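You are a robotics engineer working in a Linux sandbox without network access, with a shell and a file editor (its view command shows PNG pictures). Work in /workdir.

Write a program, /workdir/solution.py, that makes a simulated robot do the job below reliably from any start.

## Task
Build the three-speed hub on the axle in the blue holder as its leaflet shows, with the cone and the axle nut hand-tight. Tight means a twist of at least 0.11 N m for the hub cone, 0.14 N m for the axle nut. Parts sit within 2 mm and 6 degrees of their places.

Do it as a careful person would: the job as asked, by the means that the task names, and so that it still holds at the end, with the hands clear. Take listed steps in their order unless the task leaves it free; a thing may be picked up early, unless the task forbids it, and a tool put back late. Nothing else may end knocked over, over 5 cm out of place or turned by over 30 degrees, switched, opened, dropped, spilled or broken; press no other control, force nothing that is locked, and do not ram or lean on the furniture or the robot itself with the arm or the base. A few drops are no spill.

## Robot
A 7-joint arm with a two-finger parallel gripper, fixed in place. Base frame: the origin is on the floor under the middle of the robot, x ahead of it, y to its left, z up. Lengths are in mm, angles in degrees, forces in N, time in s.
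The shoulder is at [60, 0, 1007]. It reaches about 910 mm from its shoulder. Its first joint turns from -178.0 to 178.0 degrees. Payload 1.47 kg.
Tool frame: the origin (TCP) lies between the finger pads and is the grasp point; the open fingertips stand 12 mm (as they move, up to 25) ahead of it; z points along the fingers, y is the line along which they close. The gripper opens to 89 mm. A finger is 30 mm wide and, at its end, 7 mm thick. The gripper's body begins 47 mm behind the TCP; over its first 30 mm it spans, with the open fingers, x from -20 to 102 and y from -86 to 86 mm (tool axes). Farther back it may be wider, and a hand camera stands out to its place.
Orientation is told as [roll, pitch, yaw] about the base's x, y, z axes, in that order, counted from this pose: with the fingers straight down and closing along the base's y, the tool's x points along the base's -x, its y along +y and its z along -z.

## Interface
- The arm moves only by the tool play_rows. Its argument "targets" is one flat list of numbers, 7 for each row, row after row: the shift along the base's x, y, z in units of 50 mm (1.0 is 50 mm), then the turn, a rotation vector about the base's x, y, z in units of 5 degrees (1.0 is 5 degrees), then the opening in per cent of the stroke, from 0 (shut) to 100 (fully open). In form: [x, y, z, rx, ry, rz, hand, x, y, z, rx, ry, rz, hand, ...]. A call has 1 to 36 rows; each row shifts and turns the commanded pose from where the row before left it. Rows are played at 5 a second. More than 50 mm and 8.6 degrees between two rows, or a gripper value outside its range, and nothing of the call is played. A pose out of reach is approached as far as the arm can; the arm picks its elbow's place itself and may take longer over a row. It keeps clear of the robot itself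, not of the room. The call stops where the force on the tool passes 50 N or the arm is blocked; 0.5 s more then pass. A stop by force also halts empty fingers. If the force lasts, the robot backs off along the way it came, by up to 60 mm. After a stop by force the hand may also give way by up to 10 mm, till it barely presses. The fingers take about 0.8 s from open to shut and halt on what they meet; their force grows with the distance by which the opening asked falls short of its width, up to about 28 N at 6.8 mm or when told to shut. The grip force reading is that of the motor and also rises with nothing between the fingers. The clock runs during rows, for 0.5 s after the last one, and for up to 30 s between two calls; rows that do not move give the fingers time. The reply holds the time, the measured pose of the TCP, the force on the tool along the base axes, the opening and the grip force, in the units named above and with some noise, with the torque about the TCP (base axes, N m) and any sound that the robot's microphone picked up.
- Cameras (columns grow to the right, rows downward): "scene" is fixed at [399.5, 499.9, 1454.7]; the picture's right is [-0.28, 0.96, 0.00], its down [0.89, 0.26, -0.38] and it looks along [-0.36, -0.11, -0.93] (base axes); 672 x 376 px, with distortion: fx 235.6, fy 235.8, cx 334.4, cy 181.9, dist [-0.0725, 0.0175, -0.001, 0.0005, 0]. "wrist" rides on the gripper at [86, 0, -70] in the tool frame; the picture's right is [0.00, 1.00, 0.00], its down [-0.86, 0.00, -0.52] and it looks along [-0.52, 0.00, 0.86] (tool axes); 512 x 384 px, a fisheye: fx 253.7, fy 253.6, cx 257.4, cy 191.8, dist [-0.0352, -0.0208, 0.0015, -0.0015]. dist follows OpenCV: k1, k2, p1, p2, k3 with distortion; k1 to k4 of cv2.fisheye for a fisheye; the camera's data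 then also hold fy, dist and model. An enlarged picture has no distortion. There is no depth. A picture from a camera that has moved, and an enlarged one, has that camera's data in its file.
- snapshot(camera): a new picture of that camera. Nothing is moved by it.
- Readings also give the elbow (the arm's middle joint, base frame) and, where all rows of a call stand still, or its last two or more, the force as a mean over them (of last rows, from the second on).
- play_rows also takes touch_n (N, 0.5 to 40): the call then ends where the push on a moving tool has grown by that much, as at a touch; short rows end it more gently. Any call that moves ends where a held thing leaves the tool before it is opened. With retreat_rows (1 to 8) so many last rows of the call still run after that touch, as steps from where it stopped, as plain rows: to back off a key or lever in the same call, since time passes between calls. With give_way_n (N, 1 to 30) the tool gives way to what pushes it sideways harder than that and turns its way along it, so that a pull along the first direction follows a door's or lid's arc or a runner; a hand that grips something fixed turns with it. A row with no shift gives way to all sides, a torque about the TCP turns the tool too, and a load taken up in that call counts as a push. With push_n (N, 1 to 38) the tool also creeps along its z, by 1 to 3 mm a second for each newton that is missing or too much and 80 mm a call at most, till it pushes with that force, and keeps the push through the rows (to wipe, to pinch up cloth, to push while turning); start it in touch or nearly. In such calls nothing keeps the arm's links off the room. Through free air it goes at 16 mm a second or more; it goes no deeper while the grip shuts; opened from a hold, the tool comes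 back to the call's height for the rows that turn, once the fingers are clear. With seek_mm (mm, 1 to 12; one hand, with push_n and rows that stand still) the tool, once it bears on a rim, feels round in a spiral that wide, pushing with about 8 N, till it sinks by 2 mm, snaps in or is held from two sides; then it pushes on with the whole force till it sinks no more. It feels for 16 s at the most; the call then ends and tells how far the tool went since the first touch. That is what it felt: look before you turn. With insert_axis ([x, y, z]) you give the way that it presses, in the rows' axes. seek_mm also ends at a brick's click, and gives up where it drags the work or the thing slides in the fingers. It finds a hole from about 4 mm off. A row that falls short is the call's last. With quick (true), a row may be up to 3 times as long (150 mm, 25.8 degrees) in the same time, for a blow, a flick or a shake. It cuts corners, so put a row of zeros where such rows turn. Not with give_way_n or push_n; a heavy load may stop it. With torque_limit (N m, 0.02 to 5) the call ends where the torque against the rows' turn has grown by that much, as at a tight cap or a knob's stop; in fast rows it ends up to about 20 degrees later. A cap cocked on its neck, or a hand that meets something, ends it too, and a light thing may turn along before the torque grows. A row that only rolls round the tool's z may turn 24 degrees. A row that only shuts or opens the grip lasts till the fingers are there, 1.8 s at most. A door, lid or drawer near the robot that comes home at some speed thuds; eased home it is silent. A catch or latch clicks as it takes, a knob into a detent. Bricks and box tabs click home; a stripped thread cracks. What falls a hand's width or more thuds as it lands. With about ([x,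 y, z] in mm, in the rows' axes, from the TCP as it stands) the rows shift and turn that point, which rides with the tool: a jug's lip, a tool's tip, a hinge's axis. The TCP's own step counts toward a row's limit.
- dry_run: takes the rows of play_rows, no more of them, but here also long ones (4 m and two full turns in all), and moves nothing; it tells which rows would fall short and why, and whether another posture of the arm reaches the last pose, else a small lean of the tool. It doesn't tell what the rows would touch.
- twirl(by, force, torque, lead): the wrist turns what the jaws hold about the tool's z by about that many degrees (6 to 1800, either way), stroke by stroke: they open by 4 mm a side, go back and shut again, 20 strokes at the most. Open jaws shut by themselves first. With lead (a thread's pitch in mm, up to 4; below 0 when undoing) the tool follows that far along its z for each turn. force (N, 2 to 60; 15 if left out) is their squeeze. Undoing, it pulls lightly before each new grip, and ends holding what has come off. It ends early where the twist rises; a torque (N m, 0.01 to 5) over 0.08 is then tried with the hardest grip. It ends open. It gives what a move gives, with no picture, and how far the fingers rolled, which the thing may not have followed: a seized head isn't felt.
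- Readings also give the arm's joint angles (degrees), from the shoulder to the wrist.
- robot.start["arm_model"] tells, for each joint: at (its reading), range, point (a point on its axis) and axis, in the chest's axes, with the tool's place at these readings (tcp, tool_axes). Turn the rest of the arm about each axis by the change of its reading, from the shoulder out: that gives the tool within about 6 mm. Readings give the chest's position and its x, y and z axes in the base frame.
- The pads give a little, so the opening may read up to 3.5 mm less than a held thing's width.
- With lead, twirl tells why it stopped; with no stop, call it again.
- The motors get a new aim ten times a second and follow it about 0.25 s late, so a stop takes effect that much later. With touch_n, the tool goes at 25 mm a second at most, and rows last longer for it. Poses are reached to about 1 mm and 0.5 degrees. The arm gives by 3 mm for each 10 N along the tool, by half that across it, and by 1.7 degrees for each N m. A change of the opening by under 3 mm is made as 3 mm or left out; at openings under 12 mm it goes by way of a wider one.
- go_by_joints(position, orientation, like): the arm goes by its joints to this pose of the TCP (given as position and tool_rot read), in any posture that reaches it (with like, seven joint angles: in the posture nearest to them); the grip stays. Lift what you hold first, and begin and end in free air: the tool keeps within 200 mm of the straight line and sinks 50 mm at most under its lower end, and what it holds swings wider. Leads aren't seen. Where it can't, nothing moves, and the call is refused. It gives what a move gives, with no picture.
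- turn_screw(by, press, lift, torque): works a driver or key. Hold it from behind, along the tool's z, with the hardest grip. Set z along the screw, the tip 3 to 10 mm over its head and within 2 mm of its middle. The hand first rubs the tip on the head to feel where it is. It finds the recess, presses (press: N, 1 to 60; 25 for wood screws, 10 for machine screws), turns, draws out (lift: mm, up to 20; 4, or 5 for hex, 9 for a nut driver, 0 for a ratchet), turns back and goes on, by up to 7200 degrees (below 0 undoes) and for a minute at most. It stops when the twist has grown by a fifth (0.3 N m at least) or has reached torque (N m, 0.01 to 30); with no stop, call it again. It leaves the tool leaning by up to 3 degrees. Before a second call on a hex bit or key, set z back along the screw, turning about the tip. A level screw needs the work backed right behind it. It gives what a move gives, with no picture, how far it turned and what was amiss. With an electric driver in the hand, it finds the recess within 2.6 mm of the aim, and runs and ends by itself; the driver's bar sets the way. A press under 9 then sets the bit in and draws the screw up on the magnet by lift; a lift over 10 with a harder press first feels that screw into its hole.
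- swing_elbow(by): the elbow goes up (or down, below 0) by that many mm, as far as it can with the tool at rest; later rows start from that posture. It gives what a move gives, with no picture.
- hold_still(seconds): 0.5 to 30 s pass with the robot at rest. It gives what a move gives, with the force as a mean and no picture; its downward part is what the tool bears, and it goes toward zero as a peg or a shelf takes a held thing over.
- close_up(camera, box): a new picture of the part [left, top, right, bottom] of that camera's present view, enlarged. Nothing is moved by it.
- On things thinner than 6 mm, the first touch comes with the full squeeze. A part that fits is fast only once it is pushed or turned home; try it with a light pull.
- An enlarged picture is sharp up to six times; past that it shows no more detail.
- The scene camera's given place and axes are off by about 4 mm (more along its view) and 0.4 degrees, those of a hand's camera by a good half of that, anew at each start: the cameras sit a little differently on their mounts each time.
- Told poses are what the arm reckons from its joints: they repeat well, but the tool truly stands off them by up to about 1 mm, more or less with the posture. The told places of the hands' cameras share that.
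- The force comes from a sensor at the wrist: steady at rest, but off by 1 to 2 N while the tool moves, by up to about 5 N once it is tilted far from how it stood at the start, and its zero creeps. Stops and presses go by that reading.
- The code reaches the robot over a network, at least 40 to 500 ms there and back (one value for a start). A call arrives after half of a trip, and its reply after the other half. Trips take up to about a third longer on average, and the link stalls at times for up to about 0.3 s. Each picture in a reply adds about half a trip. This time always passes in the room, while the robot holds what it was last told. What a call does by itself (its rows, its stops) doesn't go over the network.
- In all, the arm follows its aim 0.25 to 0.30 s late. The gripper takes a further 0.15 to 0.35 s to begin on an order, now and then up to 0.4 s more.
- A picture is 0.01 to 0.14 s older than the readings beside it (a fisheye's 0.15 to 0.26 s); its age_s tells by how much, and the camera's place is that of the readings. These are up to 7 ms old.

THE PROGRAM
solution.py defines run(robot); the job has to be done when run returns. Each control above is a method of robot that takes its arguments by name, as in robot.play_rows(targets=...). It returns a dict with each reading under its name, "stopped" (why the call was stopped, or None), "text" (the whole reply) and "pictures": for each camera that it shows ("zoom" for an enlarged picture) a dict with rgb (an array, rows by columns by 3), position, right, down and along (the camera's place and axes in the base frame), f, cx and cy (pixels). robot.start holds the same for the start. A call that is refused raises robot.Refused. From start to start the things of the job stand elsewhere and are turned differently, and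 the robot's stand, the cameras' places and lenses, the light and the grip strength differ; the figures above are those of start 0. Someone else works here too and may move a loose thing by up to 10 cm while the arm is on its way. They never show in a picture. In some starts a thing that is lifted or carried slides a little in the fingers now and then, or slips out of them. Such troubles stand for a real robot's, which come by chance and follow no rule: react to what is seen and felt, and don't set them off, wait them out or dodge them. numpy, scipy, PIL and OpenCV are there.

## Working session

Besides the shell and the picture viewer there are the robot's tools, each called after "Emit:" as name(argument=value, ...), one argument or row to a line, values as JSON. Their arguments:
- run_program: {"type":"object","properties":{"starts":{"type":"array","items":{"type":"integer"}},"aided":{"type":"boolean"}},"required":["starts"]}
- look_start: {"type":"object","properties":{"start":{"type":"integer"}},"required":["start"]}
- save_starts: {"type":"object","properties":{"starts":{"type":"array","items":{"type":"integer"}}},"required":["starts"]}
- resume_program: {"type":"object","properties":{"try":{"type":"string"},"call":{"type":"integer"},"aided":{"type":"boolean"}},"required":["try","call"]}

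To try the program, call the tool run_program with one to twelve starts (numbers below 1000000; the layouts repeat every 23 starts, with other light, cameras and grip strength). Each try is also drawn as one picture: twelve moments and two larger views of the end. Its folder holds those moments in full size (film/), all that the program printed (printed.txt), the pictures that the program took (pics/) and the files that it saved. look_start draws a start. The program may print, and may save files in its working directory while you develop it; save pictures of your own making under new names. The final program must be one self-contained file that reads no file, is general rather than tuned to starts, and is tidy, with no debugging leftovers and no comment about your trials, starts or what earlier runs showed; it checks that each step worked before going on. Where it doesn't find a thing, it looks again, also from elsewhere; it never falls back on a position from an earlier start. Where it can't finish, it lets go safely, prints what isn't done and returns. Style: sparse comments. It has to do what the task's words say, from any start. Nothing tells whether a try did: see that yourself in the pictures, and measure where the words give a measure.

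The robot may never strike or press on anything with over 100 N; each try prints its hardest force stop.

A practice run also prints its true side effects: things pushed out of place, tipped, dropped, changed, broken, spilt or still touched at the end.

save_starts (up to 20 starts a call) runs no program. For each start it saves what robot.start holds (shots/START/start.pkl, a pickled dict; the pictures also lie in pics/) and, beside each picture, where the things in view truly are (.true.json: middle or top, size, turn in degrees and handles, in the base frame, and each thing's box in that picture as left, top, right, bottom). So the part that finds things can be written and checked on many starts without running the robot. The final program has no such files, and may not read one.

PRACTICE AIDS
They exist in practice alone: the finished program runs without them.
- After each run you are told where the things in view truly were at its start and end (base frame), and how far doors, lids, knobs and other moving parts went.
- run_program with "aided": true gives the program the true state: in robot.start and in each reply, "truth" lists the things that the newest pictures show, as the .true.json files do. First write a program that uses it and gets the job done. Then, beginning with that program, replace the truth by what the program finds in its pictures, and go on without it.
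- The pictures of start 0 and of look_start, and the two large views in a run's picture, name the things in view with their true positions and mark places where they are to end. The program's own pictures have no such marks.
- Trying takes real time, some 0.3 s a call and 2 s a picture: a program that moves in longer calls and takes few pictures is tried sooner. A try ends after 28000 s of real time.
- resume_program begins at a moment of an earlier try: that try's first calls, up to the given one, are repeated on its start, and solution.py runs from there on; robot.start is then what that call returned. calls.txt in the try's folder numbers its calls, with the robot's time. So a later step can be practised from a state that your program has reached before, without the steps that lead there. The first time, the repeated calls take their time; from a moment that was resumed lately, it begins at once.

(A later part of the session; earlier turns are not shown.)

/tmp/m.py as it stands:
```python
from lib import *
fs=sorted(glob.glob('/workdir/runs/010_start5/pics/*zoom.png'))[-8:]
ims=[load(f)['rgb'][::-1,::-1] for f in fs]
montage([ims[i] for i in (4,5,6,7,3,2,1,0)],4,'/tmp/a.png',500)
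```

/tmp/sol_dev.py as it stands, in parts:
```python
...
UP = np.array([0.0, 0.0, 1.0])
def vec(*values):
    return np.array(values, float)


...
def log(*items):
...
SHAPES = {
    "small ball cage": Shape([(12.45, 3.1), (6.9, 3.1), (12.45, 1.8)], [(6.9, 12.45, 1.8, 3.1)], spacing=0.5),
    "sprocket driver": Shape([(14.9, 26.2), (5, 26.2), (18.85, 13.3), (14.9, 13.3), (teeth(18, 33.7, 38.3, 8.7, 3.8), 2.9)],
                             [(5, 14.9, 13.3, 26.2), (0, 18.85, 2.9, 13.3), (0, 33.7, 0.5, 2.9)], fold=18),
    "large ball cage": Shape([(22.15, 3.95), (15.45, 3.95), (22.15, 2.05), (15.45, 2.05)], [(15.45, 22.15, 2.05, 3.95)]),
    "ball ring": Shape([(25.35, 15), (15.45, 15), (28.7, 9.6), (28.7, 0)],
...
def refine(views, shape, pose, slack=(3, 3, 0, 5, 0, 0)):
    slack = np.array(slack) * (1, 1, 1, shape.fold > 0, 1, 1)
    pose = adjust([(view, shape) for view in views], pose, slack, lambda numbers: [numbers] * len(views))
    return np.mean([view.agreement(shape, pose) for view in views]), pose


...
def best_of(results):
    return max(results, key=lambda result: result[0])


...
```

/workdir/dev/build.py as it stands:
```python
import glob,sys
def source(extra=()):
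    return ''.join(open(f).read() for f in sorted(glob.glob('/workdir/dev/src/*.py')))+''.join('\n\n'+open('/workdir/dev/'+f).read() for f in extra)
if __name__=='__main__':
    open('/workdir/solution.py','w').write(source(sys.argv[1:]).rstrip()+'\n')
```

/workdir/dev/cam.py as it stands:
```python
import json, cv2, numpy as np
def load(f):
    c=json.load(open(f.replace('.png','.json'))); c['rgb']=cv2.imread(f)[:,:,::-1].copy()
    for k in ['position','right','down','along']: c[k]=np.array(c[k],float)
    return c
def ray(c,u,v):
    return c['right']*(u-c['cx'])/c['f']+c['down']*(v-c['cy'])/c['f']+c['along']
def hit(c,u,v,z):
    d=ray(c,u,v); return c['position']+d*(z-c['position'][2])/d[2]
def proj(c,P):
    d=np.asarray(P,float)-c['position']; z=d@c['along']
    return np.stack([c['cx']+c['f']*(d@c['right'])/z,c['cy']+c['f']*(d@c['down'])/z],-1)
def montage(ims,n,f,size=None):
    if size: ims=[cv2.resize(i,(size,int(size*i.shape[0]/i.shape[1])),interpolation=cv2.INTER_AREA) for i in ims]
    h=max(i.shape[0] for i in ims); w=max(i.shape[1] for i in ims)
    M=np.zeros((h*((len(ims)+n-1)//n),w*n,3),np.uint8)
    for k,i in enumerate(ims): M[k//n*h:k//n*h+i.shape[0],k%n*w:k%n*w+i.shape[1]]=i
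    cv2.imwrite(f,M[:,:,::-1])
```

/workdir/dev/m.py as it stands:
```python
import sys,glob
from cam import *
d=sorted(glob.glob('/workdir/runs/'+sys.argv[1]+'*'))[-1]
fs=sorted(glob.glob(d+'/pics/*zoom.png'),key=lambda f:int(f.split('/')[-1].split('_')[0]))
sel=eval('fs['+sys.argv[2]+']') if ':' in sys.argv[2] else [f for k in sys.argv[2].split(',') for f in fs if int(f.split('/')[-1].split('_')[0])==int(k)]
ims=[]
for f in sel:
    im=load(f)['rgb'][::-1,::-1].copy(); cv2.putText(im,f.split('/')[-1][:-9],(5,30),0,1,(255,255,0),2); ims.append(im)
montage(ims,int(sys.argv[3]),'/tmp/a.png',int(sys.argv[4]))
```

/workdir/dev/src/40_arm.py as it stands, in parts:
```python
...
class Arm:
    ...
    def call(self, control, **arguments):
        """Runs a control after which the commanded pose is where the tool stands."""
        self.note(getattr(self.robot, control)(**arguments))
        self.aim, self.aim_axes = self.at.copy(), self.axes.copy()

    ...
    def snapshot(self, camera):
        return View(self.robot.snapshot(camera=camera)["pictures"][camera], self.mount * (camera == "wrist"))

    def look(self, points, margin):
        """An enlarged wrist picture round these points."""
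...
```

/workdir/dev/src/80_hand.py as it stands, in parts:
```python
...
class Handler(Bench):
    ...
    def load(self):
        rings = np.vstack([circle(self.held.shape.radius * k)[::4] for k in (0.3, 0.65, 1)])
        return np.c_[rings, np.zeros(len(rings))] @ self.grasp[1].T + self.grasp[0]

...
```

View /tmp/a.png

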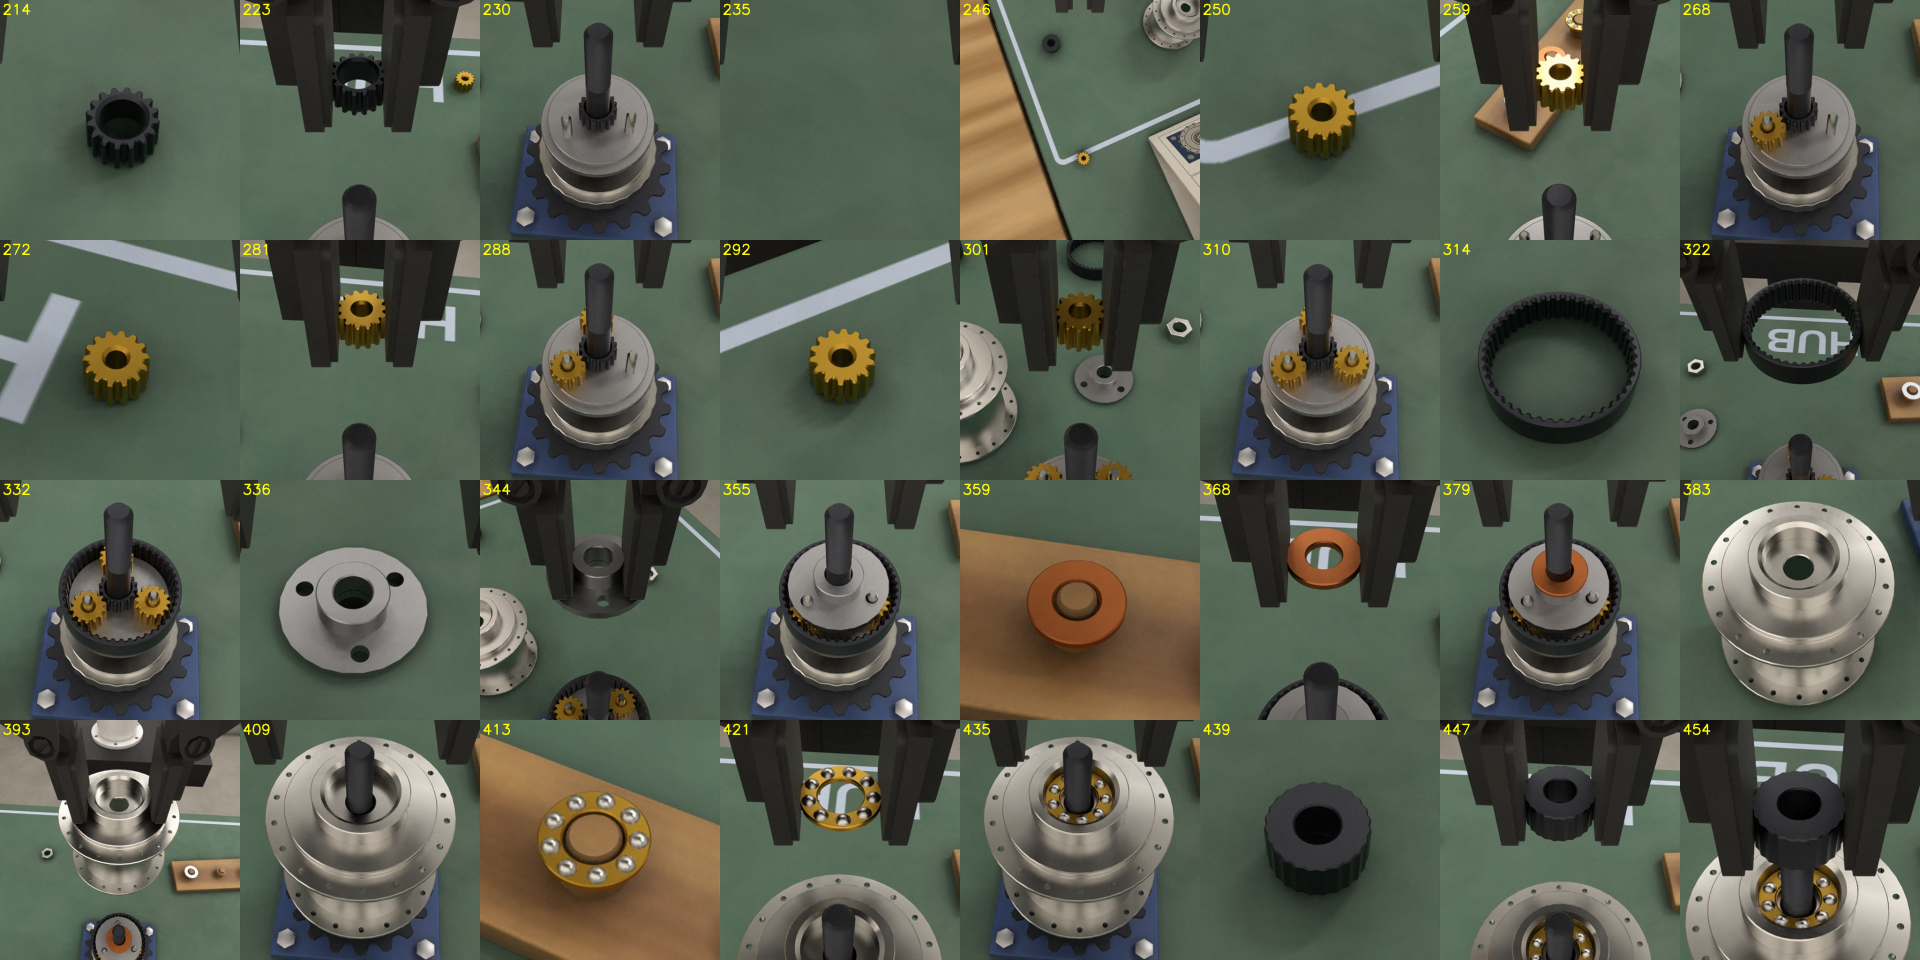

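```bash
cd /workdir/dev
cat > t_b.py <<'E'
def run(robot):
    robot.start['pictures']=robot.snapshot(camera='wrist')['pictures']
    arm=Arm(robot); arm.opening=13.7; arm.mount=vec(0.10,0.68,0.10,-0.09,0.11,-0.18); axle=vec(540.9,35.5,740.9); z=149.7
    for by in (360,360,720):
        arm.call('twirl',by=by,lead=1.5,torque=0.05)
        log(arm.reply['text'])
        v=arm.look(axle+z*UP,30)
        s,p=best_of(refine([v],SHAPES['hub cone'],np.r_[axle+k*UP,0,0,0],(.2,.2,3,0,0,0)) for k in np.arange(z-12,z+1,1.0)); z=p[2]-axle[2]
        log(s,p[:3]-axle,arm.at-axle)
E
python3 build.py t_b.py; python3 - <<'E'
import json,glob
K=set()
for f in glob.glob('/workdir/shots/*/pics/*.true.json'):
    d=json.load(open(f)); K|=set(d)
    for t in d['things']: K|=set(t)
print(K)
E
```

```text
{'box', 'foot_top_z', 'things', 'name', 'time_s', 'yaw', 'size', 'centre', 'tilt'}
```

Emit:
resume_program(
  try="019_start20",
  call=409,
)

```text
start 20: the program ran to its end; ended at 719 s after 7 calls; force stops 0; side effects: none; picture: runs/020_start20/film.png
truly, at the start (base frame, mm): small ball cage middle [414.0, 273.0, 761.0], turned -84.0 degrees; sprocket driver middle [496.0, 369.0, 753.0], turned 118.0 degrees; large ball cage middle [632.0, 16.0, 743.0], turned -144.0 degrees; ball ring middle [519.0, 218.0, 747.0], turned -177.0 degrees; clutch sleeve middle [687.0, 281.0, 745.0], turned -113.0 degrees; sliding clutch middle [611.0, 171.0, 744.0], turned 8.0 degrees; planet carrier middle [465.0, 35.0, 751.0], turned 59.0 degrees; planet gear middle [341.0, -139.0, 744.0], turned 125.0 degrees; planet gear middle [356.0, 103.0, 744.0], turned -171.0 degrees; gear ring middle [428.0, -189.0, 746.0], turned 117.0 degrees; carrier cover middle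 [475.0, -72.0, 745.0], turned 88.0 degrees; thrust washer middle [424.0, 181.0, 760.0], turned -84.0 degrees; hub shell middle [574.0, -83.0, 774.0], turned 112.0 degrees; small ball cage middle [419.0, 227.0, 761.0], turned -84.0 degrees; lock washer middle [429.0, 135.0, 760.0], turned -84.0 degrees; hub cone middle [541.0, -240.0, 747.0], turned -170.0 degrees
truly, at the end (base frame, mm): sprocket driver middle [540.0, 35.0, 795.0], turned 85.0 degrees; hub shell middle [540.0, 35.0, 835.0], turned 125.0 degrees; small ball cage middle [540.0, 35.0, 862.0], turned -109.0 degrees; lock washer middle [429.0, 135.0, 760.0], turned -84.0 degrees; hub cone middle [540.0, 35.0, 872.0], turned 70.0 degrees; axle nut middle [406.0, -89.0, 744.0], turned -69.0 degrees; hub leaflet middle [789.0, 35.0, 873.0], turned -90.0 degrees; long peg board middle [422.0, 204.0, 751.0], turned -84.0 degrees
```

```bash
cd /workdir/dev; grep -v -E '^(chest|elbow)' ../runs/020*/log.txt; python3 m.py 020 : 3 400
```

```text
time: 714.0
position: [540.9, 35.7, 916.6]
tool_rot: [0.2, -0.1, -145.9]
force: [0.3, -0.3, 0.5]
mean force: [0.23, -0.58, 0.63]
ft_torque: [0.04, 0.06, -0.01]
grip_width: 0.0
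grip_force: 22.4
joint angles: [3.6, 5.5, 0.7, 119.1, -0.3, 55.4, -29.6]
fingers rolled: 150.0
strokes: 2
stopped: the grip shut on nothing
0.72 [-0.04 0.07 137.30] [0.00 0.20 175.70]
time: 716.2
position: [540.9, 35.7, 916.6]
tool_rot: [0.2, -0.1, -145.9]
force: [0.3, -0.7, 0.4]
mean force: [0.23, -0.61, 0.63]
ft_torque: [0.1, 0.07, -0.02]
grip_width: 0.0
grip_force: 23.2
joint angles: [3.6, 5.5, 0.7, 119.1, -0.3, 55.4, -29.6]
fingers rolled: 0.0
strokes: 0
stopped: the jaws are shut, and hold nothing
0.72 [-0.03 0.04 137.30] [0.00 0.20 175.70]
time: 718.5
position: [540.9, 35.7, 916.6]
tool_rot: [0.2, -0.1, -145.9]
force: [0.2, -0.5, 0.8]
mean force: [0.25, -0.57, 0.66]
ft_torque: [0.07, 0.06, -0.01]
grip_width: 0.0
grip_force: 22.2
joint angles: [3.6, 5.5, 0.7, 119.1, -0.3, 55.4, -29.6]
fingers rolled: 0.0
strokes: 0
stopped: the jaws are shut, and hold nothing
0.72 [-0.04 0.05 137.29] [0.00 0.20 175.70]
```

View /tmp/a.png

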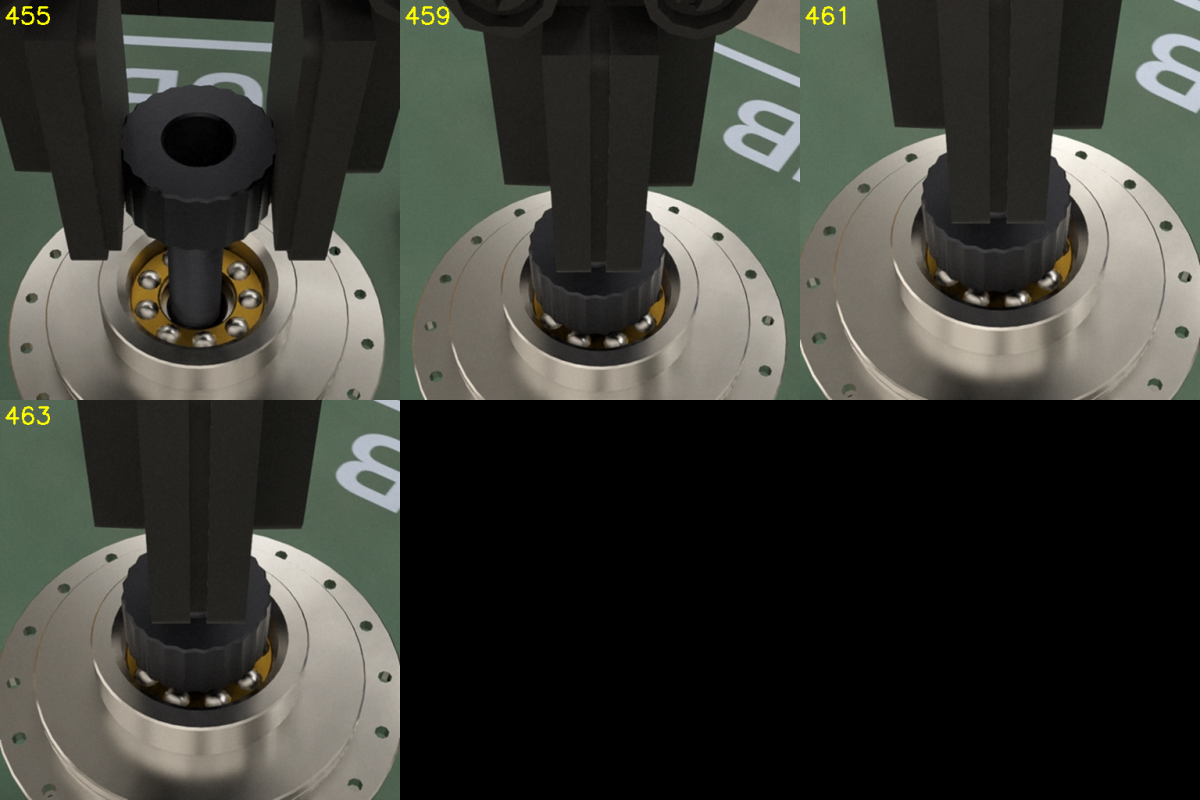

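```bash
cd /workdir; ls dev dev/src; wc -l dev/src/*.py dev/*.py
```

```text
dev:
build.py
cal.py
cam.py
data.py
dims.py
dims2.py
kin.py
lib.py
m.py
src
t_a.py
t_b.py
t_cal.py
t_survey.py
x0.py
x1.py
x2.py
x3.py
x4.py
x5.py

dev/src:
00_head.py
05_log.py
10_shape.py
20_parts.py
30_vision.py
40_arm.py
50_find.py
70_bench.py
80_hand.py
   57 dev/src/00_head.py
   13 dev/src/05_log.py
   80 dev/src/10_shape.py
  107 dev/src/20_parts.py
  210 dev/src/30_vision.py
  185 dev/src/40_arm.py
  139 dev/src/50_find.py
  162 dev/src/70_bench.py
   73 dev/src/80_hand.py
    5 dev/build.py
   18 dev/cal.py
   18 dev/cam.py
   14 dev/data.py
   30 dev/dims.py
   17 dev/dims2.py
   16 dev/kin.py
   37 dev/lib.py
    9 dev/m.py
   42 dev/t_a.py
    9 dev/t_b.py
   22 dev/t_cal.py
    4 dev/t_survey.py
   25 dev/x0.py
   23 dev/x1.py
   10 dev/x2.py
   12 dev/x3.py
   13 dev/x4.py
   22 dev/x5.py
 1372 total
```

```bash
cd /workdir/dev; cat src/00_head.py src/05_log.py src/10_shape.py src/20_parts.py
```

```text
"""Builds the three-speed hub on the axle in the blue holder, in the order of its leaflet.

Lengths are in mm and angles in degrees. A part's pose is [x, y, z of its foot, yaw, lean about x, lean about y].
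"""
from functools import cached_property

import cv2
import numpy as np
from scipy.optimize import least_squares
from scipy.spatial.transform import Rotation

UP = np.array([0.0, 0.0, 1.0])


def vec(*values):
    return np.array(values, float)


def turn(rotvec):
    return Rotation.from_rotvec(rotvec, degrees=True).as_matrix()


def turn_between(start, end):
    return Rotation.from_matrix(end @ start.T).as_rotvec(degrees=True)


def wrap(angle, period=360.0):
    return (angle + period / 2) % period - period / 2


def bearing(v):
    return np.degrees(np.arctan2(v[1], v[0]))


def heading(angle):
    return vec(np.cos(np.radians(angle)), np.sin(np.radians(angle)), 0)


def apart(a, b):
    return np.hypot(a[0] - b[0], a[1] - b[1])


def axes_of(pose):
    return turn([pose[4], pose[5], 0]) @ turn([0, 0, pose[3]])


def lean_of(pose):
    return np.hypot(pose[4], pose[5])


def pose_from(origin, axes):
    hinge = np.cross(UP, axes[:, 2])
    size = np.linalg.norm(hinge)
    lean = (hinge / size if size > 1e-9 else vec(1, 0, 0)) * np.degrees(np.arctan2(size, axes[2, 2]))
    return vec(*origin, bearing(turn(-lean) @ axes[:, 0]), lean[0], lean[1])


_LOG = []


def log(*items):
    if not _LOG:
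        _LOG.append(open("log.txt", "w"))
    def show(item):
        if isinstance(item, (np.ndarray, list, tuple)):
            return "[" + " ".join(show(v) for v in item) + "]"
        return f"{item:.2f}" if isinstance(item, (float, np.floating)) else str(item)
    print(*map(show, items), file=_LOG[0], flush=True)


# ---- Shapes ----

def circle(radius, at=(0, 0)):
    a = np.linspace(0, 2 * np.pi, 120, endpoint=False)
    return np.c_[np.cos(a), np.sin(a)] * radius + at


def repeated(corners, count):
    return np.vstack([np.array(corners) @ turn([0, 0, 360 * k / count])[:2, :2].T for k in range(count)])


def teeth(count, root, tip, root_width, tip_width):
    return repeated([(root, -root_width / 2), (tip, -tip_width / 2), (tip, tip_width / 2), (root, root_width / 2)],
                    count)


def hexagon(flats, at=(0, 0)):
    return repeated([(flats / 2, flats / 12 ** 0.5)], 6) + at


class Shape:
    """Edge model: rims are (radius or outline, z); tubes (bore, radius, foot, top[, x, y]) give sides and hide."""

    def __init__(self, rims, tubes, fold=0, spacing=0.8):
        self.fold = fold
        self.spacing = spacing
        self.tubes = np.array([(*tube, 0, 0)[:6] for tube in tubes], float)
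        points, tangents = [], []
        for outline, z in rims:
            ring = circle(outline) if np.isscalar(outline) else outline
            steps = np.roll(ring, -1, 0) - ring
            lengths = np.linalg.norm(steps, axis=1)
            ends = np.cumsum(lengths)
            count = int(ends[-1] / spacing)
            along = (np.arange(count) + 0.5) * ends[-1] / count
            i = np.searchsorted(ends, along)
            way = steps[i] / lengths[i, None]
            points.append(np.c_[ring[i] + way * (along - ends[i] + lengths[i])[:, None], np.full(count, z)])
            tangents.append(np.c_[way, np.zeros(count)])
        self.points, self.tangents = np.vstack(points), np.vstack(tangents)
        self.radius = np.hypot(*self.points[:, :2].T).max()
        self.height = self.points[:, 2].max()

    def hides(self, points, eye):
        """Which of the points the shape hides from the eye, all in its own frame."""
        rays = eye - points
        rays /= np.linalg.norm(rays, axis=1)[:, None]
        rise = np.where(np.abs(rays[:, 2]) < 1e-6, 1e-6, rays[:, 2])
        flat = (rays[:, :2] ** 2).sum(1) + 1e-12
        hidden = np.zeros(len(points), bool)
        for bore, radius, foot, top, x, y in self.tubes:
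            off = points[:, :2] - (x, y)
            middle = -(off * rays[:, :2]).sum(1) / flat
            miss = (off ** 2).sum(1) - flat * middle ** 2
            outer = np.sqrt(np.maximum((radius - 0.1) ** 2 - miss, 0) / flat)
            inner = np.sqrt(np.maximum((bore + 0.1) ** 2 - miss, 0) / flat)
            levels = (np.array([[foot + 0.1], [top - 0.1]]) - points[:, 2]) / rise
            first, last = np.maximum(levels.min(0), 0), levels.max(0)
            for enter, leave in ((middle - outer, middle - inner), (middle + inner, middle + outer)):
                hidden |= np.minimum(leave, last) > np.maximum(enter, first) + 0.02
        return hidden

    def edges(self, eye):
        """Points and tangents of the edges that the eye sees."""
        points, tangents = [self.points], [self.tangents]
        for _, radius, foot, top, x, y in self.tubes:
            to_eye = eye[:2] - (x, y)
            distance = np.linalg.norm(to_eye)
            heights = np.arange(foot + 0.8, top - 0.6, self.spacing * max(1, abs(eye[2] - top) / distance))
            if distance < radius + 15 or not len(heights):
                continue
            for side in (-1, 1):
                at = vec(x, y, 0) + radius * heading(bearing(to_eye) + side * np.degrees(np.arccos(radius / distance)))
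                points.append(at + heights[:, None] * UP)
                tangents.append(np.tile(UP, (len(heights), 1)))
        points, tangents = np.vstack(points), np.vstack(tangents)
        seen = ~self.hides(points, eye)
        return points[seen], tangents[seen]


AXLE_TOP = 151.0
PINS = [14.85 * heading(120 * k)[:2] for k in range(3)]
CORNERS = np.array([(1, 1), (-1, 1), (-1, -1), (1, -1)])
CROSS = repeated([(9.1, -2.95), (16.9, -2.95), (16.9, 2.95), (9.1, 2.95), (7.7, 5.8), (5.8, 7.7)], 4)

HOLDER = Shape([(3.35, AXLE_TOP), (4.7, 149), (11, 45.8), (11, 36), (4.6, 119.5), (CORNERS * (33.9, 47.9), 7)]
               + [(hexagon(9.8)[:, ::-1] + at, 11.3) for at in CORNERS * (25, 39)],
               [(0, 4.6, 50, 119.5), (0, 4.7, 119.5, 149), (0, 3.8, 149, 150), (0, 11, 36, 45.8)], fold=2)
AXLE_TIP = Shape([(3.35, 0), (4.7, -2)], [(0, 4.7, -22, -2), (0, 3.8, -2, -1)], spacing=0.5)

SHAPES = {
    "small ball cage": Shape([(12.45, 3.1), (6.9, 3.1), (12.45, 1.8)], [(6.9, 12.45, 1.8, 3.1)], spacing=0.5),
    "sprocket driver": Shape([(14.9, 26.2), (5, 26.2), (18.85, 13.3), (14.9, 13.3), (teeth(18, 33.7, 38.3, 8.7, 3.8), 2.9)],
                             [(5, 14.9, 13.3, 26.2), (0, 18.85, 2.9, 13.3), (0, 33.7, 0.5, 2.9)], fold=18),
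    "large ball cage": Shape([(22.15, 3.95), (15.45, 3.95), (22.15, 2.05), (15.45, 2.05)], [(15.45, 22.15, 2.05, 3.95)]),
    "ball ring": Shape([(25.35, 15), (15.45, 15), (28.7, 9.6), (28.7, 0)],
                       [(15.45, 25.35, 12, 15), (22, 25.35, 9.6, 12), (22, 28.7, 0, 9.6)]),
    "clutch sleeve": Shape([(7.45, 10.6), (7.45, 0.3), (5.85, 11), (5.15, 10)],
                           [(5.15, 7.45, 0, 10), (5.85, 7.45, 10, 10.6)], spacing=0.5),
    "sliding clutch": Shape([(CROSS, 0), (CROSS, 7.85), (5.7, 7.85), (5.05, 7.4)],
                            [(5.05, 9.6, 0, 7.4)] + [(0, 2.9, 0, 7.5, *(r * heading(90 * k)[:2]))
                                                     for k in range(4) for r in (10.5, 14)], fold=4),
    "planet carrier": Shape([(24.7, 2.65), (24.7, 0), (21.65, 5.9), (5.1, 5.9)]
                            + [(circle(r, at), z) for at in PINS for r, z in ((1, 21.75), (2.03, 5.9))],
                            [(5.1, 24.7, 0, 2.65), (5.1, 21.65, 2.65, 5.9)] + [(0, 2.03, 5.9, 20.2, *at) for at in PINS],
                            fold=3, spacing=0.6),
    "sun gear": Shape([(teeth(16, 6.45, 8, 2, 0.6), z) for z in (0, 9)] + [(5.9, 9), (5.05, 8.25)],
                      [(5.05, 7.7, 0, 8.25)], fold=16, spacing=0.4),
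    "planet gear": Shape([(teeth(14, 5.6, 7.2, 2.1, 0.6), 9), (3.05, 9), (2.25, 8.2)], [(2.25, 7.1, 0, 8.2)],
                         fold=14, spacing=0.4),
    "gear ring": Shape([(25.05, 11.6), (25.05, 0.3), (23.25, 11.6)], [(22.3, 25.05, 0, 11.6)]),
    "carrier cover": Shape([(20.35, 3.1), (20.35, 0), (10, 10.3), (5.1, 10.3)] + [(circle(2.45, at), 3.1) for at in PINS],
                           [(5.1, 20.35, 0, 3.1), (5.1, 10, 3.1, 10.3)], fold=3, spacing=0.6),
    "thrust washer": Shape([(10.95, 2.3), (5.05, 2.3), (10.95, 0.4)], [(5.05, 10.95, 0.4, 2.3)], spacing=0.5),
    "hub shell": Shape([(17.9, 67.3), (14.4, 67.3), (12.95, 66), (28.5, 57), (36.2, 53.8), (36.2, 52.2), (36.2, 6.3),
                        (36.2, 4.6)],
                       [(12.95, 17.9, 57, 66), (14.4, 17.9, 66, 67.3), (0, 28.5, 53.8, 57), (0, 36.2, 52.2, 53.8),
                        (0, 28.4, 0, 52.2), (0, 36.2, 4.6, 6.3)], spacing=1.2),
    "hub cone": Shape([(11.35, 14.5), (11.35, 4), (4.95, 14.3)], [(4.95, 11.35, 4, 14.5)], spacing=0.5),
    "lock washer": Shape([(9.95, 1.7), (5, 1.7), (9.95, 0.3)], [(5, 9.95, 0.3, 1.7)], spacing=0.5),
    "axle nut": Shape([(hexagon(16.95), 7.75), (hexagon(16.95), 0), (4.95, 7.75)], [(4.95, 8.45, 0, 7.75)],
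                      fold=6, spacing=0.5),
}


# Colour, the ring that it shows (inner, outer, z), least agreement of edges and of colour.
LOOKS = {
    "hub shell": ("steel", (5, 36, 55), 0.42, 0.35),
    "sprocket driver": ("grey", (5, 36, 3), 0.36, 0.5),
    "ball ring": ("steel", (15.5, 28, 12), 0.46, 0.5),
    "planet carrier": ("steel", (5, 24.7, 4), 0.44, 0.6),
    "gear ring": ("black", (22, 25.5, 11), 0.39, 0.3),
    "large ball cage": ("balls", (15.5, 22, 4), 0.33, 0.3),
    "carrier cover": ("steel", (5, 20.3, 3), 0.48, 0.6),
    "sliding clutch": ("black", (5, 13, 7.8), 0.3, 0.25),
    "small ball cage": ("balls", (7, 12.5, 3), 0.26, 0.3),
    "hub cone": ("black", (3, 11.4, 12), 0.5, 0.5),
    "thrust washer": ("red", (5, 11, 2), 0.5, 0.6),
    "lock washer": ("steel", (5, 10, 2), 0.58, 0.6),
    "axle nut": ("steel", (5, 9, 7.7), 0.47, 0.38),
    "clutch sleeve": ("copper", (5, 7.5, 11), 0.53, 0.25),
    "sun gear": ("black", (4, 8, 7), 0.18, 0.33),
    "planet gear": ("gold", (2.3, 7, 9), 0.15, 0.5),
}

# Width at which it is held; heights over its foot of the fingers' lowest corner and of their edge at the grip.
HOLDS = {
    "small ball cage": (25, -2.5, -0.8),
    "sprocket driver": (30, 14.5, 17),
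    "large ball cage": (44.3, 0.2, 0.8),
    "ball ring": (57.5, 1.2, 3),
    "clutch sleeve": (15, 1.2, 3),
    "sliding clutch": (33.8, 0.8, 2),
    "planet carrier": (49.5, 0.2, 0.7),
    "sun gear": (15.5, 1, 2.5),
    "planet gear": (14.3, 1, 2.5),
    "gear ring": (50, 1.2, 3),
    "carrier cover": (20, 3.7, 4.8),
    "thrust washer": (22, -3.5, -1.8),
    "hub shell": (36, 58, 59.5),
    "hub cone": (22.7, 5, 6.5),
    "lock washer": (20, -3.5, -1.8),
    "axle nut": (17, 1, 2.2),
}
PEG_TOP = 19.0
ON_PEGS = ("small ball cage", "thrust washer", "lock washer")


class Part:
    def __init__(self, name, pose, score=0.0):
        self.name, self.pose, self.score = name, pose, score
        self.shape = SHAPES[name]

    @property
    def middle(self):
        return self.pose[:3] + axes_of(self.pose)[:, 2] * self.shape.height / 2

    def in_view(self, view, margin):
        return view.shows(self.middle + np.c_[circle(self.shape.radius + margin), np.zeros(120)]).all()


def screen_of(pose, *tubes):
    """A test for the points that these tubes hide from an eye."""
    solid, axes = Shape([(1, 0)], tubes), axes_of(pose)
    return lambda points, eye: solid.hides((points - pose[:3]) @ axes, (eye - pose[:3]) @ axes)
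```

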